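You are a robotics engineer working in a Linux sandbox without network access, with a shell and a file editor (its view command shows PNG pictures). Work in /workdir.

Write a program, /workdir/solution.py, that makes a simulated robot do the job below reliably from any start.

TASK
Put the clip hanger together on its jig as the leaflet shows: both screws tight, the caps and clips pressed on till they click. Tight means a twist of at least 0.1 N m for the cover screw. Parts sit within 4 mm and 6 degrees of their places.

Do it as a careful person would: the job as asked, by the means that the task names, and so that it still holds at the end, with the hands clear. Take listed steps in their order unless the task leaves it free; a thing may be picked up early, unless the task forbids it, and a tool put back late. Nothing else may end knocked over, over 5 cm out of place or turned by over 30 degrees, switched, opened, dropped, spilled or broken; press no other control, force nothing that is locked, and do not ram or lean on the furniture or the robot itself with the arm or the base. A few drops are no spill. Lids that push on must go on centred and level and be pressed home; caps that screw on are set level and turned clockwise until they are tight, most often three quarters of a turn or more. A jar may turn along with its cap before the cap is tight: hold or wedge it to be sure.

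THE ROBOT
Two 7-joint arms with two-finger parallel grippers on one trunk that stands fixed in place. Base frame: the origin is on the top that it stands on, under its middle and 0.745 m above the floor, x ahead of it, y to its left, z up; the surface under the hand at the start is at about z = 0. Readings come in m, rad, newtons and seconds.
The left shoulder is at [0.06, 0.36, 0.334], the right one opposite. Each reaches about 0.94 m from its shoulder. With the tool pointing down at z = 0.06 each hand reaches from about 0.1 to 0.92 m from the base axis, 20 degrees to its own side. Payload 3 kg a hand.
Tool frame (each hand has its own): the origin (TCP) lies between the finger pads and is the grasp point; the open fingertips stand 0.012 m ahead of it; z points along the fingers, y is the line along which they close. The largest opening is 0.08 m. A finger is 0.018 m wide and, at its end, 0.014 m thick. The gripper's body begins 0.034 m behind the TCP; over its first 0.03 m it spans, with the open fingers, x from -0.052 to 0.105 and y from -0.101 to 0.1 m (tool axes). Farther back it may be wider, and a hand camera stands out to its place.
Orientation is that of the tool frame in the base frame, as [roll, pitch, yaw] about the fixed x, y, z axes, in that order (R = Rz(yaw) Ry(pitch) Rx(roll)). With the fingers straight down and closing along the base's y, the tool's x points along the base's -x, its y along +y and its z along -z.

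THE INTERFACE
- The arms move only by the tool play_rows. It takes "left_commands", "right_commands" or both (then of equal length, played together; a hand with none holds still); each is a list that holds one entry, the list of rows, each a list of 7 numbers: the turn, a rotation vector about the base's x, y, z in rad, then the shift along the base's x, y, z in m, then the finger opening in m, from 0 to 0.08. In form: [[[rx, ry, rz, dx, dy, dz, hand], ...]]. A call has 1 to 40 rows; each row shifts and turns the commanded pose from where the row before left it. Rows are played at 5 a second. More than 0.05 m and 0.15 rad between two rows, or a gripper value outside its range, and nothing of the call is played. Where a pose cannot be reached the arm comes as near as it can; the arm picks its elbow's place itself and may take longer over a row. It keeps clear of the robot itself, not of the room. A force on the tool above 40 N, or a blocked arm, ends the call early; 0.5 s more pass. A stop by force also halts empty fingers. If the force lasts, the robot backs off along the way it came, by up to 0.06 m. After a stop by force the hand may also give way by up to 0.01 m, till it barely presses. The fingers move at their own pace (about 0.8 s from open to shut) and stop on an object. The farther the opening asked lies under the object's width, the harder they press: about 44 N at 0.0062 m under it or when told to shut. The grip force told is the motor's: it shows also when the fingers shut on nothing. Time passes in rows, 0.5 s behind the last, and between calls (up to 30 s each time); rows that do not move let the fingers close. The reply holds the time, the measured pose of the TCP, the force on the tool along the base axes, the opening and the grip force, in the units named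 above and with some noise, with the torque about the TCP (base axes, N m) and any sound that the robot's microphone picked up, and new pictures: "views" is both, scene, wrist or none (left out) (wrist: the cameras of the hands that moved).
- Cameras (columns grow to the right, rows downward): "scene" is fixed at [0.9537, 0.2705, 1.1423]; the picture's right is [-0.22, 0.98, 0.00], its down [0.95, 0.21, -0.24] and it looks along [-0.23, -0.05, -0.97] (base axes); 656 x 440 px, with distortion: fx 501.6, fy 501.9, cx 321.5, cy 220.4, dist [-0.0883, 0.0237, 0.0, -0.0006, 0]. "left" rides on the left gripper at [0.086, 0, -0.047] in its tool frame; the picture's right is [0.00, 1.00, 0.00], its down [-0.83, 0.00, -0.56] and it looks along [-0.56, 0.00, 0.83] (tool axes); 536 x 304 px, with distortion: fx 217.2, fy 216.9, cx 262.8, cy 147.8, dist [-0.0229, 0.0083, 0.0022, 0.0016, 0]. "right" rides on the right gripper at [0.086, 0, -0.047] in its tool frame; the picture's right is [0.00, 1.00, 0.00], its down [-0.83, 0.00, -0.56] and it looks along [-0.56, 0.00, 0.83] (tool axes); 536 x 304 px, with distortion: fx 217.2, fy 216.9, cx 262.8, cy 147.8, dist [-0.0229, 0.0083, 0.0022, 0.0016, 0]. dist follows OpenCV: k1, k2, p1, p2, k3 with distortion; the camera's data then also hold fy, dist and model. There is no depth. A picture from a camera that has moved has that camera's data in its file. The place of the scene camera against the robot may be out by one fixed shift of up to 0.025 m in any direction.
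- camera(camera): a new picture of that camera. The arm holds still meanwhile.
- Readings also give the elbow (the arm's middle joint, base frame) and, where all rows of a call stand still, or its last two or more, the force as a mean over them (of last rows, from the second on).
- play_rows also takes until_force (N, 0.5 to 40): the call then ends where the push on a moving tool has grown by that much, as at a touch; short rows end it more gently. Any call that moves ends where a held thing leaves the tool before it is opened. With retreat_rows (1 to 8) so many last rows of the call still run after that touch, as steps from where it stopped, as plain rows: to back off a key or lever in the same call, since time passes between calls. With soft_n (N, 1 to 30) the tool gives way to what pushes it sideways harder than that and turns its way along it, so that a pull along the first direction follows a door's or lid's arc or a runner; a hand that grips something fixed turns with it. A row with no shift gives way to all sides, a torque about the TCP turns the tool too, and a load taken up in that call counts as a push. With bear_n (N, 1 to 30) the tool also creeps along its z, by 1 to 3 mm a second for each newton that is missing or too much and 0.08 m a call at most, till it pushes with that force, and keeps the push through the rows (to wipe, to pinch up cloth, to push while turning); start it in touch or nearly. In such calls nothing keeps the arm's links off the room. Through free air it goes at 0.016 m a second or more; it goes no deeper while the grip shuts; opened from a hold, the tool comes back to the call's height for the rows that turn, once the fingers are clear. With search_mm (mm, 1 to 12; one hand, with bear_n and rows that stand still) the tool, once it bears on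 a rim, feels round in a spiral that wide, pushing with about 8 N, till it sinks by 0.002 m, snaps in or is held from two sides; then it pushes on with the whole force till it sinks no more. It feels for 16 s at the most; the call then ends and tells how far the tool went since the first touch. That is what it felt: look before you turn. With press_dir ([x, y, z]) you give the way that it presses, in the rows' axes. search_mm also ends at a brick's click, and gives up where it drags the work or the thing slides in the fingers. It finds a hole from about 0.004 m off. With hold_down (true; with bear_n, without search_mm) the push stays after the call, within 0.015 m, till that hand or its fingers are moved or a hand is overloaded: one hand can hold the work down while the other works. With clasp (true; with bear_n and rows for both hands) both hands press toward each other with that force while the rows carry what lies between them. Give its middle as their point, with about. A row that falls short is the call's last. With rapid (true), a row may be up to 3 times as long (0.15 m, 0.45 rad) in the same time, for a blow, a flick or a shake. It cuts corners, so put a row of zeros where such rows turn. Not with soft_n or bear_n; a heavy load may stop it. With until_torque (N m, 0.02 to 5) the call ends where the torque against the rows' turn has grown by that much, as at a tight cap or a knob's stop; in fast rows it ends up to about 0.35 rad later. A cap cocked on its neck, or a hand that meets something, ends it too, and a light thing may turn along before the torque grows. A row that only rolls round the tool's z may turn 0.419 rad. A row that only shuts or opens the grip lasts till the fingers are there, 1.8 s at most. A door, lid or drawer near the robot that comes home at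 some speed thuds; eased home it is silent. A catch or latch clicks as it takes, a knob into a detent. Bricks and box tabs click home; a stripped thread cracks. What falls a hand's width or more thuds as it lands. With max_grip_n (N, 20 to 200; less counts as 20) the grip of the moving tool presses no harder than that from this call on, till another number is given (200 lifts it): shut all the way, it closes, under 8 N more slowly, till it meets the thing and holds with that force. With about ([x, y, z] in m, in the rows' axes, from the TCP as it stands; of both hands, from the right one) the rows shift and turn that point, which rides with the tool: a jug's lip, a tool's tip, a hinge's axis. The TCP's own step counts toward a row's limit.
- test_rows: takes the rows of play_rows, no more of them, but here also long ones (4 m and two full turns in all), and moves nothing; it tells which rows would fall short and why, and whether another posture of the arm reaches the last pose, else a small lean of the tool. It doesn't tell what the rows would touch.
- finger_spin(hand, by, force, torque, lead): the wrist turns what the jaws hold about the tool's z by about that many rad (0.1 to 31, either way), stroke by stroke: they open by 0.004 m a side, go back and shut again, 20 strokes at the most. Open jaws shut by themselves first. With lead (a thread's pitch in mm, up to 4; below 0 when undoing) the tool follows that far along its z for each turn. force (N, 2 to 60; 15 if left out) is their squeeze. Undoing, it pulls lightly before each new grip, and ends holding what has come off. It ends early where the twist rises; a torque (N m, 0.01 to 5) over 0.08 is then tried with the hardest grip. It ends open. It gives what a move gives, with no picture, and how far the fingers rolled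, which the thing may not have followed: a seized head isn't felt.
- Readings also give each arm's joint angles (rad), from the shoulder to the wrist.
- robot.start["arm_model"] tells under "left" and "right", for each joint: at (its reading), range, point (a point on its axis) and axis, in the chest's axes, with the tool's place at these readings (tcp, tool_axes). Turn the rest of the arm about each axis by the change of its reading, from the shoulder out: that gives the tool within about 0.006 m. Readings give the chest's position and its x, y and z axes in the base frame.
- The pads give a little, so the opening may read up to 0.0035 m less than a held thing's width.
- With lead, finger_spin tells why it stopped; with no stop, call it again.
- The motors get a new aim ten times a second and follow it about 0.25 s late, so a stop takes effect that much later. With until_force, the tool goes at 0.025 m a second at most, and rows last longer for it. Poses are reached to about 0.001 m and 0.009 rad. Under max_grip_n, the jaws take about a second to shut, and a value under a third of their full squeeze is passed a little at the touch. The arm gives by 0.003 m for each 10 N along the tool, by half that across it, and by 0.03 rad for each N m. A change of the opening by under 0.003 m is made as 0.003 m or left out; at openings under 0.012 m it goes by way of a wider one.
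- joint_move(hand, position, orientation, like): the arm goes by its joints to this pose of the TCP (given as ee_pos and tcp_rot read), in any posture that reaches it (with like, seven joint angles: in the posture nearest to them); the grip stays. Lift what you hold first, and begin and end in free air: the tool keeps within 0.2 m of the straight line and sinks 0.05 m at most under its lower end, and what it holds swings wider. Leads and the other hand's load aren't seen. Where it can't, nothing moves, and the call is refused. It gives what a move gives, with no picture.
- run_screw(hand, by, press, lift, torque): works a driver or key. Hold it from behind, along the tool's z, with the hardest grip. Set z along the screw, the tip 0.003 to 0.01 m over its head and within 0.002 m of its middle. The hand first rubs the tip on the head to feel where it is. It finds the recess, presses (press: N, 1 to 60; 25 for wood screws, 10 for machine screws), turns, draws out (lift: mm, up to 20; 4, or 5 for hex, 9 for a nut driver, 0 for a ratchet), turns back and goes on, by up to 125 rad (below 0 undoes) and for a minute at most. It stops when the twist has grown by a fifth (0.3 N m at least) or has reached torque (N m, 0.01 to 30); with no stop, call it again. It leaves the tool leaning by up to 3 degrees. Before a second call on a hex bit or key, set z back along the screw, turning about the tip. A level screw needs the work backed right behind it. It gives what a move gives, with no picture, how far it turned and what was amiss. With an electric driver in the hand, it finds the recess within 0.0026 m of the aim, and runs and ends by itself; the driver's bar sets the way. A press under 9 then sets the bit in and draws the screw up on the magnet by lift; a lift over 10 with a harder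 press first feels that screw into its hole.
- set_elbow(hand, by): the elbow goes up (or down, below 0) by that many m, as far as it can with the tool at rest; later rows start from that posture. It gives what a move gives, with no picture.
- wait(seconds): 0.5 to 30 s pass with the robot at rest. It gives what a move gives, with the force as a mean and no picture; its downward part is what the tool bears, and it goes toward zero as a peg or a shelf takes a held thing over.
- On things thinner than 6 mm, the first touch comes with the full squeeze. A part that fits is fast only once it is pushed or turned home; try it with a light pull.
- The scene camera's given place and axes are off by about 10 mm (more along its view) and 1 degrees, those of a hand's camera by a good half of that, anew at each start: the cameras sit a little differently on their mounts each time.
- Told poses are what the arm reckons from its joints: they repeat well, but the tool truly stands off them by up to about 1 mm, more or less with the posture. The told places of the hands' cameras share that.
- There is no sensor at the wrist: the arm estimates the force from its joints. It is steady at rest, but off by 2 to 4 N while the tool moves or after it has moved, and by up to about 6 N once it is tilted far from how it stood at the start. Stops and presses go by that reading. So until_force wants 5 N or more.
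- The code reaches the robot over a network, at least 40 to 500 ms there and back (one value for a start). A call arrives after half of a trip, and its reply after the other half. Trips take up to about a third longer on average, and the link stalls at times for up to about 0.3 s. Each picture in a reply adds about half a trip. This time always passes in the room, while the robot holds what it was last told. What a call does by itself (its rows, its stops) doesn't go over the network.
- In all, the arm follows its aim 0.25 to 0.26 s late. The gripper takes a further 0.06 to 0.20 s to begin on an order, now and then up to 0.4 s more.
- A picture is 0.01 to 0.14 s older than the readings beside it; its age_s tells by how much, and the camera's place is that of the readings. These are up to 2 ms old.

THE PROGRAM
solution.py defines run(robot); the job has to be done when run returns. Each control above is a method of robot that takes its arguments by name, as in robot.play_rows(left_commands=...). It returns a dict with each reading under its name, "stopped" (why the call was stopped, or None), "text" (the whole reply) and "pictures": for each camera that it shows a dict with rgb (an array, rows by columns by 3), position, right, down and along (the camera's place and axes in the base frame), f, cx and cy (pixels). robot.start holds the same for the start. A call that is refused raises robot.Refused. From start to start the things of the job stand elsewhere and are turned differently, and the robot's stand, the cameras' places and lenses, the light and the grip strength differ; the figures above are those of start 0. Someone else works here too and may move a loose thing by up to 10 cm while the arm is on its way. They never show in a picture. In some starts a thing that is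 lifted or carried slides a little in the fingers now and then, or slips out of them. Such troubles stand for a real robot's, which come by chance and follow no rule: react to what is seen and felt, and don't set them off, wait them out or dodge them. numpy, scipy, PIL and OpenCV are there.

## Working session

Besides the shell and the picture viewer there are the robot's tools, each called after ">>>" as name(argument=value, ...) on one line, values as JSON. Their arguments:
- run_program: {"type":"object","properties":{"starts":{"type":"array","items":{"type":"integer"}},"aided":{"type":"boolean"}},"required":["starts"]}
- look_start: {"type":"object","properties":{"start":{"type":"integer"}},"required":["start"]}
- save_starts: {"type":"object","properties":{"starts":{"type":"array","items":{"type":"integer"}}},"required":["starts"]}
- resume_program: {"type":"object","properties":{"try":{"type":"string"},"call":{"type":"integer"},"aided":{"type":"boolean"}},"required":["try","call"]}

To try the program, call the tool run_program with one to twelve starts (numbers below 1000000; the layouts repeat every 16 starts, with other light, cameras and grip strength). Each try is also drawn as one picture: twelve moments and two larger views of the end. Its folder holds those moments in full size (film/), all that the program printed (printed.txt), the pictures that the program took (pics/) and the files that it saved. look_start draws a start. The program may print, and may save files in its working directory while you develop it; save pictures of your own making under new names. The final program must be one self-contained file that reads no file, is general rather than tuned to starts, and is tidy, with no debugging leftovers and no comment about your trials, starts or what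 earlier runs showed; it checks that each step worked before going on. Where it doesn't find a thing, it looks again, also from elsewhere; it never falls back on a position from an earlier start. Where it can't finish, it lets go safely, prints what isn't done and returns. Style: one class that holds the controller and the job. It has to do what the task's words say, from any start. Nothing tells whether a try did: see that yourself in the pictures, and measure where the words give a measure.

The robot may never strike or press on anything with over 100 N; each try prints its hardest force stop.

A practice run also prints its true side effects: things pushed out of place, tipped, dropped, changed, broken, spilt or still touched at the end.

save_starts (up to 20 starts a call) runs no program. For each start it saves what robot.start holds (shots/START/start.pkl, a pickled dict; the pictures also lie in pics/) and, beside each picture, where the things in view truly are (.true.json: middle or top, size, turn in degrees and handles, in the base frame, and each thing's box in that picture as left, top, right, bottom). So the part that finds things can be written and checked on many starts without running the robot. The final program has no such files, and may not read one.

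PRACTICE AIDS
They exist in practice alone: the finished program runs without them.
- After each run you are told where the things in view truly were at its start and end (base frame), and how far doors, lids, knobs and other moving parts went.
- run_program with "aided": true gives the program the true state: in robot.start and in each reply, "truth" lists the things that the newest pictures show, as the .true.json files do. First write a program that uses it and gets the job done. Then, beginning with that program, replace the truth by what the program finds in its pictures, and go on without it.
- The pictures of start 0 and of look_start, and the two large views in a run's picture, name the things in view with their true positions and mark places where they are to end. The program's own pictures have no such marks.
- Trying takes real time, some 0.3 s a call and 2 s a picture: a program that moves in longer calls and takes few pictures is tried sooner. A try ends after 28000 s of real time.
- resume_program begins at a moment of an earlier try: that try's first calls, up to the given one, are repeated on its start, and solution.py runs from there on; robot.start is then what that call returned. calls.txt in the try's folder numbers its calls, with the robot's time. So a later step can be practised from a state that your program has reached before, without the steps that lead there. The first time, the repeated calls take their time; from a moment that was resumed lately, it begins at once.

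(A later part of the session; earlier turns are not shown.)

>>> run_program(starts=[336,337,338,339,340,341,342,343,344,345,346,347], aided=false)

```text
start 336: the program ran to its end; ended at 1825 s after 838 calls; force stops 3, the hardest at 41 N; side effects: none; picture: runs/075_start336/film.png
truly, at the start (base frame, m): pinned yoke middle [0.85, -0.16, 0.012], turned 89.0 degrees; brass hook middle [0.473, -0.292, 0.005], turned 87.0 degrees; left hanger arm middle [0.822, 0.209, 0.017], turned 59.0 degrees; right hanger arm middle [0.734, 0.422, 0.017], turned 21.0 degrees; yoke cover middle [0.585, -0.165, 0.021], turned 180.0 degrees; cranked trouser bar middle [0.671, 0.536, 0.008], turned 180.0 degrees; cover screw middle [0.725, -0.074, 0.004], turned -48.0 degrees; cover screw middle [0.707, -0.266, 0.012], turned 18.0 degrees; domed cap middle [0.462, -0.112, 0.008], turned -164.0 degrees; trouser clip middle [0.631, 0.637, 0.007], turned 163.0 degrees; domed cap middle [0.505, 0.187, 0.008], turned -133.0 degrees; trouser clip middle [0.475, 0.336, 0.007], turned -39.0 degrees; fittings board middle [0.667, -0.205, 0.009], turned 90.0 degrees; leaflet middle [0.307, 0.21, 0.133], turned 95.0 degrees; stubby screwdriver middle [0.501, 0.636, 0.052], turned -77.0 degrees; screwdriver stand middle [0.5, 0.638, 0.019], turned 106.0 degrees
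truly, at the end (base frame, m): pinned yoke middle [0.665, 0.17, 0.024], turned 90.0 degrees; brass hook middle [0.62, 0.17, 0.023], turned 90.0 degrees; left hanger arm middle [0.694, 0.073, 0.033], turned 90.0 degrees; right hanger arm middle [0.694, 0.266, 0.033], turned 90.0 degrees; yoke cover middle [0.665, 0.169, 0.032], turned 90.0 degrees; cranked trouser bar middle [0.738, 0.169, 0.038], turned 90.0 degrees; cover screw middle [0.665, 0.146, 0.031], turned 34.0 degrees; cover screw middle [0.665, 0.194, 0.031], turned 34.0 degrees; domed cap middle [0.726, 0.004, 0.05], turned -133.0 degrees; trouser clip middle [0.763, 0.084, 0.039], turned 90.0 degrees; domed cap middle [0.726, 0.335, 0.05], turned -132.0 degrees; trouser clip middle [0.763, 0.254, 0.039], turned 90.0 degrees; stubby screwdriver middle [0.501, 0.636, 0.052], turned -78.0 degrees; screwdriver stand middle [0.5, 0.638, 0.019], turned 106.0 degrees
The clip hanger is put together.

start 337: the program ran to its end; ended at 2343 s after 1062 calls; force stops 2, the hardest at 40 N; side effects: none; picture: runs/075_start337/film.png
truly, at the start (base frame, m): pinned yoke middle [0.848, -0.22, 0.012], turned 90.0 degrees; brass hook middle [0.602, -0.273, 0.011], turned -152.0 degrees; left hanger arm middle [0.672, -0.077, 0.017], turned 157.0 degrees; right hanger arm middle [0.71, 0.419, 0.017], turned 24.0 degrees; yoke cover middle [0.576, -0.158, 0.021], turned -177.0 degrees; cranked trouser bar middle [0.655, 0.533, 0.008], turned 179.0 degrees; cover screw middle [0.803, -0.189, 0.012], turned -21.0 degrees; cover screw middle [0.774, -0.292, 0.004], turned -16.0 degrees; domed cap middle [0.493, 0.114, 0.008], turned -21.0 degrees; trouser clip middle [0.783, 0.666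, 0.007], turned -168.0 degrees; domed cap middle [0.707, 0.608, 0.008], turned -143.0 degrees; trouser clip middle [0.484, 0.391, 0.007], turned -167.0 degrees; fittings board middle [0.661, -0.194, 0.009], turned 93.0 degrees; leaflet middle [0.291, 0.108, 0.133], turned 89.0 degrees; stubby screwdriver middle [0.548, 0.625, 0.052], turned -105.0 degrees; screwdriver stand middle [0.549, 0.628, 0.019], turned 78.0 degrees
truly, at the end (base frame, m): pinned yoke middle [0.665, 0.17, 0.024], turned 90.0 degrees; brass hook middle [0.62, 0.17, 0.023], turned 90.0 degrees; left hanger arm middle [0.694, 0.073, 0.033], turned 90.0 degrees; right hanger arm middle [0.694, 0.266, 0.033], turned 90.0 degrees; yoke cover middle [0.665, 0.17, 0.032], turned -90.0 degrees; cranked trouser bar middle [0.737, 0.17, 0.038], turned 90.0 degrees; cover screw middle [0.665, 0.194, 0.031], turned 178.0 degrees; cover screw middle [0.665, 0.146, 0.031], turned 41.0 degrees; domed cap middle [0.726, 0.335, 0.05], turned -22.0 degrees; trouser clip middle [0.763, 0.084, 0.039], turned 89.0 degrees; domed cap middle [0.725, 0.004, 0.05], turned -175.0 degrees; trouser clip middle [0.763, 0.255, 0.039], turned 90.0 degrees; stubby screwdriver middle [0.548, 0.625, 0.052], turned -106.0 degrees; screwdriver stand middle [0.549, 0.628, 0.019], turned 78.0 degrees
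The clip hanger is put together.

start 338: the program ran to its end; ended at 1878 s after 937 calls; force stops 0; side effects: none; picture: runs/075_start338/film.png
truly, at the start (base frame, m): pinned yoke middle [0.74, -0.165, 0.02], turned 180.0 degrees; brass hook middle [0.784, -0.252, 0.017], turned 97.0 degrees; left hanger arm middle [0.736, -0.052, 0.017], turned -18.0 degrees; right hanger arm middle [0.711, 0.421, 0.017], turned -7.0 degrees; yoke cover middle [0.585, -0.165, 0.021], turned 180.0 degrees; cranked trouser bar middle [0.602, 0.532, 0.008], turned 177.0 degrees; cover screw middle [0.821, -0.154, 0.004], turned 8.0 degrees; domed cap middle [0.516, -0.006, 0.008], turned -47.0 degrees; trouser clip middle [0.761, 0.612, 0.007], turned 175.0 degrees; domed cap middle [0.702, 0.601, 0.008], turned -30.0 degrees; trouser clip middle [0.697, 0.68, 0.007], turned 177.0 degrees; fittings board middle [0.667, -0.205, 0.009], turned 90.0 degrees; stubby screwdriver middle [0.563, 0.639, 0.052], turned -93.0 degrees; screwdriver stand middle [0.563, 0.641, 0.019], turned 91.0 degrees; leaflet middle [0.326, 0.165, 0.133], turned 94.0 degrees
truly, at the end (base frame, m): pinned yoke middle [0.665, 0.17, 0.024], turned -90.0 degrees; brass hook middle [0.62, 0.17, 0.023], turned 90.0 degrees; left hanger arm middle [0.694, 0.073, 0.033], turned 90.0 degrees; right hanger arm middle [0.694, 0.266, 0.033], turned 90.0 degrees; yoke cover middle [0.665, 0.17, 0.032], turned 90.0 degrees; cranked trouser bar middle [0.737, 0.169, 0.038], turned 90.0 degrees; cover screw middle [0.665, 0.194, 0.031], turned 52.0 degrees; cover screw middle [0.665, 0.146, 0.032], turned -41.0 degrees; domed cap middle [0.726, 0.335, 0.05], turned 163.0 degrees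; trouser clip middle [0.763, 0.084, 0.039], turned 90.0 degrees; domed cap middle [0.725, 0.003, 0.05], turned -92.0 degrees; trouser clip middle [0.763, 0.254, 0.039], turned 89.0 degrees; stubby screwdriver middle [0.563, 0.639, 0.052], turned -93.0 degrees; screwdriver stand middle [0.563, 0.641, 0.019], turned 91.0 degrees
The clip hanger is put together.

start 339: the program ran to its end; ended at 2479 s after 1045 calls; force stops 0; side effects: none; picture: runs/075_start339/film.png
truly, at the start (base frame, m): pinned yoke middle [0.712, -0.198, 0.02], turned 167.0 degrees; brass hook middle [0.576, -0.331, 0.009], turned 143.0 degrees; left hanger arm middle [0.676, -0.074, 0.017], turned 157.0 degrees; right hanger arm middle [0.83, 0.252, 0.017], turned -73.0 degrees; yoke cover middle [0.561, -0.164, 0.021], turned 167.0 degrees; cranked trouser bar middle [0.8, 0.561, 0.008], turned 95.0 degrees; cover screw middle [0.827, -0.008, 0.004], turned -30.0 degrees; cover screw middle [0.771, -0.353, 0.004], turned 156.0 degrees; domed cap middle [0.828, -0.087, 0.008], turned -28.0 degrees; trouser clip middle [0.565, 0.453, 0.007], turned -178.0 degrees; domed cap middle [0.524, 0.508, 0.008], turned -52.0 degrees; trouser clip middle [0.59, 0.6, 0.007], turned 4.0 degrees; fittings board middle [0.633, -0.221, 0.009], turned 77.0 degrees; stubby screwdriver middle [0.417, 0.589, 0.052], turned -104.0 degrees; screwdriver stand middle [0.418, 0.591, 0.019], turned 79.0 degrees; leaflet middle [0.368, 0.149, 0.133], turned 106.0 degrees
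truly, at the end (base frame, m): pinned yoke middle [0.665, 0.17, 0.024], turned 90.0 degrees; brass hook middle [0.62, 0.169, 0.023], turned 91.0 degrees; left hanger arm middle [0.694, 0.073, 0.033], turned 90.0 degrees; right hanger arm middle [0.694, 0.266, 0.033], turned 90.0 degrees; yoke cover middle [0.666, 0.17, 0.033], turned 90.0 degrees; cranked trouser bar middle [0.737, 0.17, 0.038], turned 90.0 degrees; cover screw middle [0.665, 0.146, 0.032], turned 58.0 degrees; cover screw middle [0.665, 0.194, 0.032], turned 43.0 degrees; domed cap middle [0.725, 0.004, 0.05], turned -31.0 degrees; trouser clip middle [0.763, 0.085, 0.039], turned 90.0 degrees; domed cap middle [0.726, 0.336, 0.05], turned -59.0 degrees; trouser clip middle [0.763, 0.255, 0.039], turned 89.0 degrees; stubby screwdriver middle [0.417, 0.589, 0.052], turned -104.0 degrees; screwdriver stand middle [0.418, 0.591, 0.019], turned 79.0 degrees
The clip hanger is put together.

start 340: the program ran to its end; ended at 2012 s after 896 calls; force stops 4, the hardest at 44 N; side effects: none; picture: runs/075_start340/film.png
truly, at the start (base frame, m): pinned yoke middle [0.788, -0.081, 0.012], turned 18.0 degrees; brass hook middle [0.603, -0.342, 0.005], turned -151.0 degrees; left hanger arm middle [0.824, 0.091, 0.017], turned -94.0 degrees; right hanger arm middle [0.723, 0.436, 0.017], turned 14.0 degrees; yoke cover middle [0.585, -0.165, 0.021], turned -180.0 degrees; cranked trouser bar middle [0.65, 0.52, 0.008], turned 180.0 degrees; cover screw middle [0.582, -0.06, 0.004], turned -54.0 degrees; cover screw middle [0.684, -0.159, 0.012], turned -58.0 degrees; domed cap middle [0.687, -0.065, 0.008], turned -89.0 degrees; trouser clip middle [0.359, 0.377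, 0.007], turned -28.0 degrees; domed cap middle [0.596, 0.418, 0.008], turned 148.0 degrees; trouser clip middle [0.719, 0.703, 0.007], turned 59.0 degrees; fittings board middle [0.667, -0.205, 0.009], turned 90.0 degrees; stubby screwdriver middle [0.667, 0.601, 0.052], turned -65.0 degrees; leaflet middle [0.308, 0.056, 0.133], turned 88.0 degrees; screwdriver stand middle [0.667, 0.603, 0.019], turned 119.0 degrees
truly, at the end (base frame, m): pinned yoke middle [0.665, 0.17, 0.024], turned 90.0 degrees; brass hook middle [0.62, 0.171, 0.023], turned 88.0 degrees; left hanger arm middle [0.693, 0.073, 0.033], turned 90.0 degrees; right hanger arm middle [0.694, 0.266, 0.033], turned 89.0 degrees; yoke cover middle [0.665, 0.17, 0.032], turned 90.0 degrees; cranked trouser bar middle [0.738, 0.169, 0.038], turned 90.0 degrees; cover screw middle [0.665, 0.194, 0.031], turned 84.0 degrees; cover screw middle [0.665, 0.146, 0.031], turned 88.0 degrees; domed cap middle [0.725, 0.004, 0.05], turned -85.0 degrees; trouser clip middle [0.763, 0.084, 0.039], turned 90.0 degrees; domed cap middle [0.726, 0.335, 0.05], turned 149.0 degrees; trouser clip middle [0.764, 0.254, 0.039], turned 89.0 degrees; stubby screwdriver middle [0.667, 0.601, 0.052], turned -65.0 degrees; screwdriver stand middle [0.667, 0.603, 0.019], turned 119.0 degrees
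The clip hanger is put together.

start 341: the program ran to its end; ended at 1879 s after 908 calls; force stops 0; side effects: none; picture: runs/075_start341/film.png
truly, at the start (base frame, m): pinned yoke middle [0.703, -0.14, 0.02], turned -178.0 degrees; brass hook middle [0.744, -0.346, 0.005], turned 142.0 degrees; left hanger arm middle [0.797, 0.039, 0.017], turned 70.0 degrees; right hanger arm middle [0.735, 0.406, 0.017], turned 14.0 degrees; yoke cover middle [0.548, -0.145, 0.021], turned -178.0 degrees; cranked trouser bar middle [0.65, 0.52, 0.008], turned 180.0 degrees; cover screw middle [0.835, -0.176, 0.004], turned -62.0 degrees; cover screw middle [0.744, -0.258, 0.004], turned -106.0 degrees; domed cap middle [0.414, -0.038, 0.008], turned -111.0 degrees; trouser clip middle [0.748, 0.63, 0.007], turned -72.0 degrees; domed cap middle [0.467, 0.296, 0.008], turned -38.0 degrees; trouser clip middle [0.59, 0.629, 0.007], turned -63.0 degrees; fittings board middle [0.632, -0.183, 0.009], turned 92.0 degrees; leaflet middle [0.31, 0.223, 0.133], turned 90.0 degrees; stubby screwdriver middle [0.451, 0.591, 0.052], turned -85.0 degrees; screwdriver stand middle [0.452, 0.593, 0.019], turned 98.0 degrees
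truly, at the end (base frame, m): pinned yoke middle [0.665, 0.17, 0.024], turned -90.0 degrees; brass hook middle [0.62, 0.17, 0.023], turned 90.0 degrees; left hanger arm middle [0.694, 0.074, 0.033], turned 91.0 degrees; right hanger arm middle [0.694, 0.266, 0.033], turned 90.0 degrees; yoke cover middle [0.665, 0.169, 0.032], turned 90.0 degrees; cranked trouser bar middle [0.738, 0.17, 0.038], turned 90.0 degrees; cover screw middle [0.665, 0.194, 0.031], turned 81.0 degrees; cover screw middle [0.665, 0.146, 0.032], turned -158.0 degrees; domed cap middle [0.726, 0.004, 0.05], turned -171.0 degrees; trouser clip middle [0.763, 0.086, 0.039], turned 90.0 degrees; domed cap middle [0.725, 0.336, 0.05], turned -68.0 degrees; trouser clip middle [0.763, 0.255, 0.039], turned 90.0 degrees; stubby screwdriver middle [0.452, 0.591, 0.052], turned -86.0 degrees; screwdriver stand middle [0.452, 0.593, 0.019], turned 98.0 degrees
The clip hanger is put together.

start 342: the program ran to its end; ended at 1870 s after 925 calls; force stops 0; side effects: none; picture: runs/075_start342/film.png
truly, at the start (base frame, m): pinned yoke middle [0.67, -0.174, 0.02], turned 177.0 degrees; brass hook middle [0.415, -0.261, 0.01], turned 121.0 degrees; left hanger arm middle [0.73, -0.077, 0.017], turned 177.0 degrees; right hanger arm middle [0.697, 0.425, 0.017], turned 18.0 degrees; yoke cover middle [0.516, -0.165, 0.021], turned 177.0 degrees; cranked trouser bar middle [0.559, 0.531, 0.008], turned -179.0 degrees; cover screw middle [0.672, -0.365, 0.004], turned -49.0 degrees; cover screw middle [0.747, -0.219, 0.008], turned 15.0 degrees; domed cap middle [0.519, 0.094, 0.008], turned -150.0 degrees; trouser clip middle [0.698, 0.673, 0.007], turned -139.0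 degrees; domed cap middle [0.555, 0.403, 0.008], turned 79.0 degrees; trouser clip middle [0.706, 0.592, 0.007], turned 80.0 degrees; leaflet middle [0.389, 0.185, 0.133], turned 90.0 degrees; fittings board middle [0.596, -0.21, 0.009], turned 87.0 degrees; stubby screwdriver middle [0.498, 0.632, 0.052], turned -96.0 degrees; screwdriver stand middle [0.498, 0.634, 0.019], turned 88.0 degrees
truly, at the end (base frame, m): pinned yoke middle [0.665, 0.17, 0.024], turned 90.0 degrees; brass hook middle [0.62, 0.17, 0.023], turned 91.0 degrees; left hanger arm middle [0.694, 0.073, 0.033], turned 90.0 degrees; right hanger arm middle [0.694, 0.266, 0.033], turned 90.0 degrees; yoke cover middle [0.665, 0.17, 0.033], turned -90.0 degrees; cranked trouser bar middle [0.737, 0.17, 0.038], turned 90.0 degrees; cover screw middle [0.665, 0.194, 0.032], turned 118.0 degrees; cover screw middle [0.665, 0.146, 0.032], turned 52.0 degrees; domed cap middle [0.725, 0.004, 0.05], turned 145.0 degrees; trouser clip middle [0.763, 0.085, 0.039], turned 90.0 degrees; domed cap middle [0.725, 0.336, 0.05], turned 17.0 degrees; trouser clip middle [0.763, 0.255, 0.039], turned 90.0 degrees; stubby screwdriver middle [0.498, 0.632, 0.052], turned -96.0 degrees; screwdriver stand middle [0.498, 0.634, 0.019], turned 88.0 degrees; fittings board middle [0.596, -0.21, 0.009], turned 87.0 degrees
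The clip hanger is put together.

start 343: the program ran to its end; ended at 1843 s after 903 calls; force stops 0; side effects: none; picture: runs/075_start343/film.png
truly, at the start (base frame, m): pinned yoke middle [0.707, -0.36, 0.012], turned -149.0 degrees; brass hook middle [0.438, -0.097, 0.005], turned -159.0 degrees; left hanger arm middle [0.676, -0.073, 0.017], turned 158.0 degrees; right hanger arm middle [0.72, 0.417, 0.017], turned 27.0 degrees; yoke cover middle [0.574, -0.145, 0.021], turned 177.0 degrees; cranked trouser bar middle [0.655, 0.53, 0.008], turned -179.0 degrees; cover screw middle [0.839, -0.152, 0.004], turned 103.0 degrees; cover screw middle [0.843, 0.003, 0.004], turned -34.0 degrees; domed cap middle [0.526, 0.014, 0.008], turned 72.0 degrees; trouser clip middle [0.731, 0.627, 0.007], turned 31.0 degrees; domed cap middle [0.826, 0.202, 0.008], turned -17.0 degrees; trouser clip middle [0.567, 0.423, 0.007], turned -46.0 degrees; fittings board middle [0.654, -0.19, 0.009], turned 87.0 degrees; leaflet middle [0.307, 0.201, 0.133], turned 92.0 degrees; stubby screwdriver middle [0.618, 0.616, 0.052], turned -129.0 degrees; screwdriver stand middle [0.62, 0.618, 0.019], turned 54.0 degrees
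truly, at the end (base frame, m): pinned yoke middle [0.665, 0.17, 0.024], turned -90.0 degrees; brass hook middle [0.62, 0.17, 0.023], turned 90.0 degrees; left hanger arm middle [0.694, 0.073, 0.033], turned 90.0 degrees; right hanger arm middle [0.694, 0.266, 0.033], turned 90.0 degrees; yoke cover middle [0.665, 0.169, 0.032], turned -90.0 degrees; cranked trouser bar middle [0.738, 0.169, 0.038], turned 90.0 degrees; cover screw middle [0.665, 0.194, 0.031], turned 16.0 degrees; cover screw middle [0.665, 0.146, 0.031], turned 75.0 degrees; domed cap middle [0.726, 0.335, 0.05], turned 69.0 degrees; trouser clip middle [0.763, 0.084, 0.039], turned 90.0 degrees; domed cap middle [0.725, 0.003, 0.05], turned -48.0 degrees; trouser clip middle [0.763, 0.254, 0.039], turned 89.0 degrees; stubby screwdriver middle [0.619, 0.616, 0.052], turned -130.0 degrees; screwdriver stand middle [0.62, 0.618, 0.019], turned 54.0 degrees
The clip hanger is put together.

start 344: the program ran to its end; ended at 1913 s after 952 calls; force stops 0; side effects: none; picture: runs/075_start344/film.png
truly, at the start (base frame, m): pinned yoke middle [0.797, -0.156, 0.02], turned -101.0 degrees; brass hook middle [0.482, -0.006, 0.005], turned -177.0 degrees; left hanger arm middle [0.802, 0.041, 0.017], turned 62.0 degrees; right hanger arm middle [0.701, 0.416, 0.017], turned 27.0 degrees; yoke cover middle [0.585, -0.165, 0.021], turned -180.0 degrees; cranked trouser bar middle [0.65, 0.52, 0.008], turned 180.0 degrees; cover screw middle [0.734, -0.303, 0.004], turned 90.0 degrees; cover screw middle [0.555, -0.077, 0.004], turned 15.0 degrees; domed cap middle [0.627, -0.328, 0.008], turned 13.0 degrees; trouser clip middle [0.683, 0.6, 0.007], turned 132.0 degrees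; domed cap middle [0.437, 0.387, 0.008], turned -28.0 degrees; trouser clip middle [0.559, 0.69, 0.007], turned 47.0 degrees; fittings board middle [0.668, -0.205, 0.009], turned 90.0 degrees; leaflet middle [0.298, 0.218, 0.133], turned 87.0 degrees; stubby screwdriver middle [0.478, 0.603, 0.052], turned -91.0 degrees; screwdriver stand middle [0.479, 0.605, 0.019], turned 92.0 degrees
truly, at the end (base frame, m): pinned yoke middle [0.665, 0.17, 0.024], turned -90.0 degrees; brass hook middle [0.62, 0.17, 0.023], turned 91.0 degrees; left hanger arm middle [0.693, 0.074, 0.033], turned 90.0 degrees; right hanger arm middle [0.694, 0.267, 0.033], turned 90.0 degrees; yoke cover middle [0.665, 0.171, 0.033], turned 90.0 degrees; cranked trouser bar middle [0.737, 0.17, 0.038], turned 90.0 degrees; cover screw middle [0.665, 0.146, 0.032], turned -47.0 degrees; cover screw middle [0.665, 0.194, 0.032], turned 124.0 degrees; domed cap middle [0.726, 0.336, 0.05], turned -22.0 degrees; trouser clip middle [0.762, 0.085, 0.039], turned 90.0 degrees; domed cap middle [0.724, 0.004, 0.05], turned 120.0 degrees; trouser clip middle [0.763, 0.255, 0.039], turned 89.0 degrees; stubby screwdriver middle [0.479, 0.603, 0.052], turned -92.0 degrees; screwdriver stand middle [0.479, 0.605, 0.019], turned 92.0 degrees
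The clip hanger is put together.

start 345: the program ran to its end; ended at 1849 s after 824 calls; force stops 2, the hardest at 42 N; side effects: none; picture: runs/075_start345/film.png
truly, at the start (base frame, m): pinned yoke middle [0.461, -0.384, 0.02], turned 164.0 degrees; brass hook middle [0.294, -0.452, 0.01], turned -35.0 degrees; left hanger arm middle [0.437, -0.232, 0.017], turned 153.0 degrees; right hanger arm middle [0.475, 0.269, 0.017], turned 11.0 degrees; yoke cover middle [0.312, -0.34, 0.021], turned 164.0 degrees; cranked trouser bar middle [0.413, 0.386, 0.008], turned 179.0 degrees; cover screw middle [0.567, -0.337, 0.004], turned -158.0 degrees; domed cap middle [0.54, 0.103, 0.008], turned 58.0 degrees; trouser clip middle [0.47, 0.557, 0.007], turned 165.0 degrees; domed cap middle [0.279, 0.542, 0.008], turned 73.0 degrees; trouser clip middle [0.167, 0.211, 0.007], turned -133.0 degrees; fittings board middle [0.38, -0.401, 0.009], turned 74.0 degrees
truly, at the end (base frame, m): pinned yoke middle [0.415, 0.02, 0.024], turned 90.0 degrees; brass hook middle [0.37, 0.02, 0.023], turned 90.0 degrees; left hanger arm middle [0.443, -0.077, 0.033], turned 90.0 degrees; right hanger arm middle [0.444, 0.116, 0.033], turned 90.0 degrees; yoke cover middle [0.415, 0.02, 0.033], turned -90.0 degrees; cranked trouser bar middle [0.487, 0.019, 0.038], turned 90.0 degrees; cover screw middle [0.415, -0.004, 0.032], turned -178.0 degrees; cover screw middle [0.415, 0.044, 0.032], turned -151.0 degrees; domed cap middle [0.475, 0.186, 0.05], turned 30.0 degrees; trouser clip middle [0.513, 0.104, 0.039], turned 89.0 degrees; domed cap middle [0.475, -0.146, 0.05], turned -19.0 degrees; trouser clip middle [0.513, -0.066, 0.039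], turned 90.0 degrees; fittings board middle [0.38, -0.402, 0.009], turned 73.0 degrees; stubby screwdriver middle [0.209, 0.469, 0.052], turned -61.0 degrees; screwdriver stand middle [0.208, 0.471, 0.019], turned 123.0 degrees
The clip hanger is put together.

start 346: the program ran to its end; ended at 1811 s after 871 calls; force stops 0; side effects: none; picture: runs/075_start346/film.png
truly, at the start (base frame, m): pinned yoke middle [0.658, -0.159, 0.02], turned 176.0 degrees; brass hook middle [0.524, -0.315, 0.005], turned 103.0 degrees; left hanger arm middle [0.808, 0.026, 0.017], turned 69.0 degrees; right hanger arm middle [0.683, 0.427, 0.017], turned 178.0 degrees; yoke cover middle [0.503, -0.149, 0.021], turned 176.0 degrees; cranked trouser bar middle [0.645, 0.518, 0.008], turned -179.0 degrees; cover screw middle [0.797, -0.215, 0.004], turned 6.0 degrees; cover screw middle [0.523, -0.213, 0.012], turned -106.0 degrees; domed cap middle [0.496, 0.203, 0.008], turned 111.0 degrees; trouser clip middle [0.777, 0.592, 0.007], turned -82.0 degrees; domed cap middle [0.562, 0.415, 0.008], turned 52.0 degrees; trouser clip middle [0.495, 0.299, 0.007], turned -174.0 degrees; fittings board middle [0.583, -0.194, 0.009], turned 86.0 degrees; leaflet middle [0.304, 0.168, 0.133], turned 90.0 degrees; stubby screwdriver middle [0.524, 0.632, 0.052], turned -62.0 degrees; screwdriver stand middle [0.523, 0.634, 0.019], turned 121.0 degrees
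truly, at the end (base frame, m): pinned yoke middle [0.665, 0.17, 0.024], turned 90.0 degrees; brass hook middle [0.62, 0.17, 0.023], turned 90.0 degrees; left hanger arm middle [0.694, 0.073, 0.033], turned 90.0 degrees; right hanger arm middle [0.693, 0.266, 0.033], turned 90.0 degrees; yoke cover middle [0.665, 0.17, 0.032], turned -90.0 degrees; cranked trouser bar middle [0.737, 0.17, 0.038], turned 90.0 degrees; cover screw middle [0.665, 0.146, 0.031], turned 16.0 degrees; cover screw middle [0.665, 0.194, 0.031], turned 38.0 degrees; domed cap middle [0.725, 0.336, 0.05], turned 111.0 degrees; trouser clip middle [0.763, 0.085, 0.039], turned 90.0 degrees; domed cap middle [0.725, 0.003, 0.05], turned 26.0 degrees; trouser clip middle [0.762, 0.255, 0.039], turned 90.0 degrees; stubby screwdriver middle [0.524, 0.632, 0.052], turned -63.0 degrees; screwdriver stand middle [0.523, 0.634, 0.019], turned 121.0 degrees
The clip hanger is put together.

start 347: the program ran to its end; ended at 1874 s after 927 calls; force stops 0; side effects: none; picture: runs/075_start347/film.png
truly, at the start (base frame, m): pinned yoke middle [0.76, -0.114, 0.019], turned 10.0 degrees; brass hook middle [0.734, -0.345, 0.005], turned 129.0 degrees; left hanger arm middle [0.848, 0.026, 0.017], turned -117.0 degrees; right hanger arm middle [0.744, 0.401, 0.017], turned 15.0 degrees; yoke cover middle [0.612, -0.15, 0.021], turned -179.0 degrees; cranked trouser bar middle [0.65, 0.544, 0.008], turned 179.0 degrees; cover screw middle [0.466, -0.245, 0.004], turned 80.0 degrees; domed cap middle [0.465, -0.046, 0.008], turned 2.0 degrees; trouser clip middle [0.816, 0.269, 0.007], turned 14.0 degrees; domed cap middle [0.468, 0.265, 0.008], turned -175.0 degrees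; trouser clip middle [0.794, 0.6, 0.007], turned 83.0 degrees; fittings board middle [0.695, -0.189, 0.009], turned 91.0 degrees; leaflet middle [0.302, 0.179, 0.133], turned 95.0 degrees; stubby screwdriver middle [0.639, 0.639, 0.052], turned -97.0 degrees; screwdriver stand middle [0.64, 0.641, 0.019], turned 87.0 degrees
truly, at the end (base frame, m): pinned yoke middle [0.665, 0.17, 0.024], turned 90.0 degrees; brass hook middle [0.62, 0.17, 0.023], turned 91.0 degrees; left hanger arm middle [0.694, 0.073, 0.033], turned 91.0 degrees; right hanger arm middle [0.693, 0.266, 0.033], turned 90.0 degrees; yoke cover middle [0.665, 0.17, 0.032], turned 90.0 degrees; cranked trouser bar middle [0.737, 0.17, 0.038], turned 90.0 degrees; cover screw middle [0.665, 0.146, 0.031], turned 67.0 degrees; cover screw middle [0.665, 0.194, 0.031], turned 76.0 degrees; domed cap middle [0.726, 0.004, 0.05], turned 4.0 degrees; trouser clip middle [0.762, 0.255, 0.039], turned 90.0 degrees; domed cap middle [0.725, 0.336, 0.05], turned 3.0 degrees; trouser clip middle [0.763, 0.085, 0.039], turned 90.0 degrees; stubby screwdriver middle [0.639, 0.639, 0.052], turned -97.0 degrees; screwdriver stand middle [0.64, 0.641, 0.019], turned 87.0 degrees
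The clip hanger is put together.
```

```bash
cd /workdir; cmp solution.py keep/solution_075.py && echo same; ls runs/075_start336 | head; for s in $(seq 336 347); do echo "== $s: $(cat runs/075_start$s/printed.txt | tr '\n' '|' | cut -c1-300)"; done; head -5 runs/075_start337/calls.txt | cut -c1-400
```

```text
same
calls.txt
film
film.png
pics
printed.txt
solution.py
== 336: The clip hanger is put together.|
== 337: The clip hanger is put together.|
== 338: The clip hanger is put together.|
== 339: The clip hanger is put together.|
== 340: The clip hanger is put together.|
== 341: The clip hanger is put together.|
== 342: The clip hanger is put together.|
== 343: The clip hanger is put together.|
== 344: The clip hanger is put together.|
== 345: The clip hanger is put together.|
== 346: The clip hanger is put together.|
== 347: The clip hanger is put together.|
1 9.6 s play_rows
2 10.6 s set_elbow
3 13.7 s play_rows
4 14.8 s play_rows
5 22.3 s play_rows
```

```bash
cd /workdir && cat src/a_geometry.py src/b_models.py
```

```text
"""Puts the clip hanger together on its jig.

Lengths are in mm, angles in degrees and poses are 4 x 4 matrices in the base frame. The jig's frame has its
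origin on the table under the middle of the yoke's nest, x along the yoke and y toward the hook.
"""
from contextlib import suppress
from itertools import chain, islice, product
from types import SimpleNamespace

import cv2
import numpy as np
from scipy import ndimage
from scipy.optimize import least_squares
from scipy.spatial import cKDTree
from scipy.spatial.transform import Rotation

inv = np.linalg.inv
norm = np.linalg.norm


# ---------------------------------------------------------------- geometry

def shift(x=0.0, y=0.0, z=0.0):
    matrix = np.eye(4)
    matrix[:3, 3] = x, y, z
    return matrix


def spin(x=0.0, y=0.0, z=0.0):
    """The turn by a rotation vector."""
    matrix = np.eye(4)
    matrix[:3, :3] = cv2.Rodrigues(np.radians([x, y, z], dtype=float))[0]
    return matrix


def frame(x=0.0, y=0.0, z=0.0, yaw=0.0):
    return shift(x, y, z) @ spin(z=yaw)


def turn_of(pose):
    return Rotation.from_matrix(pose[:3, :3]).as_rotvec(degrees=True)


def yaw_of(pose):
    return np.degrees(np.arctan2(pose[1, 0] - pose[0, 1], pose[0, 0] + pose[1, 1]))


def tilt_of(pose):
    return np.degrees(np.arccos(np.clip(pose[2, 2], -1, 1)))


def level(pose):
    return frame(*pose[:3, 3], yaw_of(pose))


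def wrap(angle):
    return (angle + 180) % 360 - 180


def apply(pose, points):
    return np.asarray(points, float) @ pose[:3, :3].T + pose[:3, 3]


def unit(vectors):
    return vectors / np.maximum(norm(vectors, axis=-1, keepdims=True), 1e-9)


def nudge(pose, step):
    """The pose shifted by step[:3] and turned about its origin by step[3:], both along the base's axes."""
    moved = spin(*step[3:6]) @ pose
    moved[:3, 3] = pose[:3, 3] + step[:3]
    return moved


def gap(start, end):
    """The step by which nudge takes start to end."""
    return np.r_[end[:3, 3] - start[:3, 3], turn_of(end @ inv(start))]


def drift(points, pose, other):
    """How far sideways the points of a thing lie apart in two of its poses, at the most."""
    return norm((apply(pose, points) - apply(other, points))[:, :2], axis=1).max()


def best_of(trials):
    """Of tuples that begin with a score, the one with the highest."""
    return max(trials, key=lambda trial: trial[0])


def box(x, y, length, width):
    return [(x + sx * length / 2, y + sy * width / 2) for sx, sy in ((-1, -1), (1, -1), (1, 1), (-1, 1))]


def arc(x, y, radius, angles):
    return [(x + radius * np.cos(a), y + radius * np.sin(a)) for a in np.radians(angles)]


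def disc(x, y, diameter):
    return arc(x, y, diameter / 2, np.arange(0, 360, 20))


def mirrored(outline):
    return [(-x, y) for x, y in outline[::-1]]


def strip(a, b, width):
    """The outline of a straight piece from a to b."""
    a, b = np.array(a, float), np.array(b, float)
    side = unit(b - a)[::-1] * [width / 2, -width / 2]
    return [a + side, b + side, b - side, a - side]


def rim(outline, z, step=4.0, trim=3.0):
    """Edge samples (point, outward normal, tangent) along a counter-clockwise outline, clear of its corners."""
    corners = np.array(outline, float)
    samples = []
    for a, b in zip(corners, np.roll(corners, -1, axis=0)):
        length, along = norm(b - a), unit(b - a)
        count = max(1, round((length - 2 * trim) / step))
        for s in length / 2 + (np.arange(count) - (count - 1) / 2) * (length - 2 * trim) / count:
            samples.append([*(a + s * along), z, along[1], -along[0], 0, *along, 0])
    return np.array(samples)


def bore(x, y, diameter, z, count=14):
    """Edge samples round a hole; their normals point into it."""
    return np.array([[x + c * diameter / 2, y + s * diameter / 2, z, -c, -s, 0, -s, c, 0]
                     for c, s in arc(0, 0, 1, np.arange(count) * 360 / count)])


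def carried(pose, edges):
    """Edge samples as they lie in the frame in which their thing has this pose."""
    return np.c_[apply(pose, edges[:, :3]), edges[:, 3:6] @ pose[:3, :3].T, edges[:, 6:] @ pose[:3, :3].T]


# ---------------------------------------------------------------- the robot and the work

HANDS = ("left", "right")
OTHER = {"left": "right", "right": "left"}
DOWN = np.diag([-1.0, 1.0, -1.0, 1.0])
LENS = np.array([-86.0, 0.0, 47.0])
SIGHT = np.array([0.5624, 0.0, -0.8269])
TIP = 12.0
WIDE = 80.0
STIFFNESS = 2.4
JOINT_MARGINS = [0.15, 0.15, 0.15, 0.03, 0.15, 0.15, 0.03]
SWING = np.linspace((0, -0.08, 0, 2.8, 0, 0.35, -0.8), (0, 0.27, 0.1, 2.63, -2.7, -0.22, 1.5), 9)
PARKS = {"left": frame(430, 620, 320), "right": frame(430, -480, 320)}
CORNER = np.array([-200.0, -900.0])
BODY = np.array([(x, y, z) for x in (-30, -10, 10, 30) for y in range(-102, 103, 12) for z in (34, 95)]
                + [(x, y, z) for x in (43, 55) for y in (-15, 0, 15) for z in (43, 83)]
                + [(x, y, z) for x in (-112, -101, -90, -78) for y in (-17, -6, 6, 17) for z in (50, 85)]
                + [(x, 0, 70) for x in (-66, -54, -42)]
                + [(x, y, z) for x, y in disc(0, 0, 110) for z in (100, 160)], float)
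BALL = np.array([(x, y, z) for z in (0, -0.5, -0.8, -0.97) for x, y in disc(0, 0, 2 * np.sqrt(1 - z * z))])


def model(solids, edges=None, holds=(), colours=(), face=(), levels=(0, 0), turn=360, rods=()):
    """A thing's shape in its own frame.

    solids: convex prisms (outline, bottom, top); edges: what the cameras measure; holds: how it can be held;
    face: the outlines that have its colours from above, between the two levels; turn: its symmetry;
    rods: its round brass pieces (one end, the other end, radius).
    """
    skin = [(*point, z) for outline, low, high in solids for z in (low, high)
            for a, b in zip(outline, np.roll(outline, -1, axis=0))
            for point in np.linspace(a, b, int(norm(b - a) / 10) + 1, endpoint=False)]
    low, high = np.min(skin, axis=0), np.max(skin, axis=0)
    prisms = [np.array([(x, y, z) for x, y in outline for z in (low, high)], float) for outline, low, high in solids]
    return SimpleNamespace(prisms=prisms, edges=edges, holds=sorted(holds, key=lambda hold: hold.cost), colours=colours,
                           face=face, levels=levels, turn=turn, rods=rods, skin=np.array(skin),
                           middle=(low + high) / 2, size=norm(high - low))


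def leaning(lean, aside=0.0):
    """The pose of a leaning hand over the spot that its fingertips come down to."""
    return shift(z=4 * np.sin(np.radians(abs(lean)))) @ spin(y=lean) @ shift(aside - 5 * np.sign(lean), 0, TIP)


def grip(x, y, z, yaws, width, slack, cost=0.0, leans=(0, -10, 10, -20, 20, -30, 30), asides=(0,), play=2,
         base=np.eye(4), skews=((0, 0),)):
    """The holds at one place of the frame base, with the fingertips down at z or up to slack higher.

    A hold has the hand's pose in the thing's frame, the opening that it comes with, the width that it finds, give or
    take play, and the thing's pose in the hand then. Skews are turns and shifts of the open fingers that the thing
    follows as they close. Upright holds that cost under 1 suit assembly.
    """
    holds = []
    for yaw, lean, aside, rise, spare, (turn, off) in product(yaws, leans, asides, {0, slack / 2, slack}, (14, 7), skews):
        spot = base @ frame(x, y, z, yaw)
        skewed = spot @ spin(z=turn) @ shift(y=off)
        hand = shift(z=rise) @ leaning(lean, aside)
        holds.append(SimpleNamespace(
            spot=skewed, pose=skewed @ hand, grasp=inv(spot @ hand), width=width, play=play,
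            opening=min(width + spare + 0.65 * abs(turn) + 2 * abs(off), WIDE), suits=cost < 1 and not lean,
            cost=cost + abs(lean) / 10 + rise / 5 + 8 / spare + abs(turn) / 15 + abs(off) / 10))
    return holds


def righting(wrong, right, z, yaws, width):
    """The holds for a thing that rests the wrong way and has to be tipped over toward -x of its place.

    It counts as resting the right way in a hand that leans to the other side, so it tips as it is laid down.
    """
    holds = []
    for turn, before, after in ((0, 40, -25), (180, -25, 40)):
        for hold in grip(0, 0, z, np.add(yaws, turn), width, 2, 1, (before,), play=3, base=inv(wrong)):
            hold.grasp = inv(shift(z=2) @ leaning(after)) @ right
            holds.append(hold)
    return holds


def screw_model():
    """A lying screw is moved in any grip; to stand it up, the leaning fingers take its head by their tips."""
    holds = grip(-2.3, 0, -0.9, [0], 11, 0, leans=(0,), base=shift(z=13) @ spin(y=-29))
    for x, yaws, width, cost in ((3, [0, 180], 11, 1), (1, [30, -30, 150, -150], 14, 2), (0, [90, -90], 17, 2),
                                 (0, [60, -60, 120, -120], 17, 2.5)):
        holds += grip(x, 0, 0.5, yaws, width, 2, cost, play=8, base=inv(LYING))
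    holds += grip(1.5, 0, 0.5, range(0, 360, 10), 15, 0, 6, (0,), (-7, 7), 8, inv(LYING))
    holds += righting(UPENDED, LYING, 6, ROUND, 5.6)
    return model([(disc(0, 0, 4.4), 0, 2), (disc(0, 0, 5.6), 2, 11), (disc(0, 0, 11), 11, 15)], None, holds, turn=1)


def arm_model(side):
    def sided(outline):
        return outline if side > 0 else mirrored(outline)

    root = sided([(9, -18), (55, -20), (60, 16), (9, 18)])
    limb = sided([(55, -20), (165, -75), (182, -72), (184, -54), (60, 16)])
    outline = sided([(9, -18), (55, -20), (165, -75), (182, -72), (184, -54), (60, 16), (9, 18)])
    outward = 90 + 90 * side
    return model([(root, 0, 14), (limb, 0, 14), (disc(side * STUD[0], STUD[1], 6), 14, 33)],
                 np.vstack([rim(outline, 14, trim=5), bore(side * 24, 0, 11.5, 14, 20), bore(side * 46, 0, 5.7, 14)]),
                 grip(side * 35, -1, 4, [outward], 36, 3) + grip(side * 35, -1, 4, [outward + 180], 36, 3, 2)
                 + [each for x, y, width, cost in ((85, -17, 33, 1), (115, -32, 31, 1), (150, -51, 29, 2))
                    for each in grip(side * x, y, 3, [-side * 28, 180 - side * 28], width, 6.5, cost)]
                 + grip(side * STUD[0], STUD[1], 16, ROUND, 6, 2, 5), ["wood", "brass"], [root, limb], (1, 13))


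def hook_model():
    block = box(0, 0, 16.1, 32.4)
    path = [(0, 19), (0, 44), (4, 51.9)] + arc(0, 77.8, 23.8, np.linspace(-50, 205, 14))
    wire = [strip(a, b, 3.6) for a, b in zip(path, path[1:])]
    return model([(block, 0, 14)] + [(piece, 5.8, 9.4) for piece in wire],
                 np.vstack([rim(block, 14, 2.5, 2.5), bore(0, 0, 6.3, 14)]),
                 grip(0, 16, 3, [-90], 16, 4) + grip(0, 5, 3, [-90, 90], 16, 7, 1) + grip(0, 32, 2, [-90, 90], 3.6, 3, 4)
                 + grip(0, 0, 10, [0, 180], 32.4, 0, 5),
                 ["brass", "wire"], [block] + wire, (6, 7), rods=[((*a, 7.6), (*b, 7.6), 1.8) for a, b in zip(path, path[1:])])


def bar_model():
    """A grip suits the bar's assembly if it leaves a ridge in sight of the hand's camera."""
    holds = grip(0, -28, 2, [0, 180], 14, 3)
    for x, yaw, cost in ((-25, 0, 0.5), (25, 180, 0.5), (-50, 0, 0.9), (50, 180, 0.9)):
        holds += grip(x, -28, 2, [yaw], 14, 3, cost) + grip(x, -28, 2, [yaw + 180], 14, 3, cost + 0.5)
    holds += [each for x in (-85, 85, -118, 118) for each in grip(x, -28, 2, [0, 180], 14, 3, abs(x) / 20)]
    half = [(137, -35), (177, -7), (177, 10), (160, 10), (130, -21)]
    pieces = [box(0, -28, 270, 14), half, mirrored(half)]
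    return model([(piece, 0, 12) for piece in pieces] + [(box(x, -28, 4, 13), 12, 15) for x in RIDGES],
                 np.vstack([rim(half + mirrored(half), 12, 6, 5)]),
                 holds, ["brown"], pieces, (1, 11),
                 rods=[((x, -34, 13.2), (x, -22, 13.2), 2.1) for x in RIDGES])


LYING_AXIS = 4.3
LYING = shift(z=LYING_AXIS) @ spin(y=74) @ shift(z=-7.5)
PROPPED = shift(z=7.6) @ spin(y=29) @ shift(z=-7.5)
UPENDED = shift(z=15) @ spin(y=180)
ROUND = range(0, 360, 30)
STUD = 166.0, -59.8
RIDGES = -100, -70, 70, 100
PLATE_TOP = 12.0
PLATE = box(0, 0, 390, 200)
BLOCKS = ([(box(x, y, 24, 6), PLATE_TOP, 16.4) for x in (-35, 35) for y in (-22, 22)]
          + [(box(x, 0, 6, 24), PLATE_TOP, 16.4) for x in (-60, 60)]
          + [(box(x, -55, 40, 40), PLATE_TOP, 16.2) for x in (-160, 160)] + [(box(0, 78, 64, 8), PLATE_TOP, 21.8)])
GUIDES = [(side * x, y) for side in (-1, 1) for x, y in ((5.5, 38), (131, -21), (115, -57))]
BOLTS = [(side * 180, y) for side in (-1, 1) for y in (85, 20)]
FITTINGS = (BLOCKS + [(disc(x, y, 7), PLATE_TOP, 31) for x, y in GUIDES]
            + [(disc(x, y, 15), PLATE_TOP, 14) for x, y in BOLTS])
BOARD_BLOCKS = [(box(-35, 103.5, 60, 8), 8, 18), (box(-35, -83, 20, 84), 8, 17),
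                (box(40, 47, 38, 10), 8, 18), (box(40, 117, 38, 10), 8, 18)]
FLAT = box(0, 0, 110, 34)
MODELS = {
    "jig": model([(PLATE, 0, PLATE_TOP)] + FITTINGS, np.vstack([rim(outline, z, trim=2.0) for outline, _, z in BLOCKS]),
                 (), ["wood"], [outline for outline, _, _ in BLOCKS], (14, 16)),
    "blocks": model(FITTINGS),
    "plate": model([(PLATE, 0, PLATE_TOP)], None, (), ["green"], [PLATE], (8, PLATE_TOP), 180),
    "board": model([(box(0, 0, 140, 295), 0, 8)] + BOARD_BLOCKS,
                   np.vstack([rim(outline, z) for outline, _, z in BOARD_BLOCKS[:2]]), (), ["wood", "brass"],
                   [box(0, 0, 140, 295)], (2, 8), 180),
    "leaflet": model([(box(0, y, 430, 9), 0, min(272, 20 + 1.73 * y)) for y in range(-4, 165, 8)]
                     + [(box(0, 180, 430, 40), 0, 10)]),
    "screwdriver": model([(disc(0, 0, 95), 0, 40), (disc(0, 0, 60), 0, 108)], None, (), ["red"],
                         [disc(0, 0, 34)], (75, 95), 1),
    "base": model([(box(-65, 0, 180, 200), 0, 35), (disc(0, 0, 160), 0, 50), (disc(0, 0, 140), 0, 700)]),
    "yoke": model([(FLAT, 0, 4), (disc(0, 0, 5.5), 4, 15.5)] + [(disc(x, 0, 10), 4, 18) for x in (-24, 24)]
                  + [(disc(x, 0, 4.5), 4, 23) for x in (-46, 46)],
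                  np.vstack([rim(FLAT, 4, trim=4)] + [bore(x, 0, 5.1, 18) for x in (-24, 24)]),
                  grip(0, 0, 0.5, [0, 180], 34, 1.2)
                  + [each for x in (-24, 24) for each in grip(x, 0, 6, [-30, 0, 30, 150, 180, 210], 10, 4, 1)],
                  ["brass"], [FLAT], (1, 4), 180),
    "hook": hook_model(),
    "right arm": arm_model(1),
    "left arm": arm_model(-1),
    "cover": model([(FLAT, 0, 5)],
                   np.vstack([rim(FLAT, 5, trim=4)] + [bore(side * x, 0, diameter, 5) for side in (-1, 1)
                                                       for x, diameter in ((24, 6.6), (46, 5.8))]),
                   grip(0, 0, 0.5, [0, 180], 34, 1.5)
                   + [each for x in (-20, 20, -40, 40) for each in grip(x, 0, 0.5, [0, 180], 34, 2.5, 1 + abs(x) / 20)]
                   + [each for x, roll in product((0, -25, 25, -48, 48), (-18, -12, -6, 6, 12, 18))
                      for each in grip(x, 0, 2.2 - 0.3 * abs(roll), [0, 180], 34, 1.5, 5 + abs(x) / 40, (0, 20),
                                       base=spin(x=roll))],
                   ["brass"], [FLAT], (1, 4), 180),
    "screw": screw_model(),
    "bar": bar_model(),
    "cap": model([(disc(0, 0, 16), 0, 13), (disc(0, 0, 12.8), 13, 15.5)],
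                 bore(0, 0, 12.8, 15, 24) * [1, 1, 1, -1, -1, 1, 1, 1, 1],
                 grip(0, 0, 5, ROUND, 16, 3) + grip(0, 0, 5, range(0, 360, 10), 16, 0, 5, (0,), (-6, 6)),
                 ["brass"], [disc(0, 0, 16)], (3, 11), 1),
    "clip": model([(box(0, -10, 24, 61.5), 0, 14)], rim(box(0, -10, 24, 61.5), 14, 3, 2.5),
                  grip(0, -10, 5, [0, 180], 61.5, 3) + grip(0, -10, 4, [90, -90], 24, 4, 1)
                  + grip(0, -10, 4, [90, -90], 24, 0, 4, skews=list(product((-50, -40, -25, 25, 40, 50), (0, -7, 7)))),
                  (), [box(0, -10, 24, 61.5)], (0, 14))}

PANELS = ([(-94, 35), (30, 15), (44, 64), (-80, 84)], box(126.5, 49, 115, 58),
          [(-197, 216), (-114, 202), (-105, 235), (-187, 248)], [(-196, 32), (-115, 18), (-106, 49), (-188, 64)],
          box(-100, 120, 200, 46), [(5, 120), (87, 106), (96, 139), (14, 152)], box(0, 204, 200, 41),
          [(106, 120), (187, 106), (197, 139), (115, 152)], [(106, 207), (188, 193), (197, 226), (115, 239)])
PARTS = ["cover", "yoke", "right arm", "left arm", "bar", "hook", "cap", "cap", "clip", "clip", "screw", "screw"]
SURE = {"clip": 0.66, "screw": 0.5, "hook": 0.4, "cap": 0.5}
NEAR = {"bar": 220, "left arm": 160, "right arm": 160, "screw": 100, "cap": 110, "clip": 120}
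ACROSS = {"clip": 0, "bar": 90}
LEVEL = 5, 5, 0.01, 0.01, 0.01, 5
FREE = 5, 5, 5, 8, 8, 5
```

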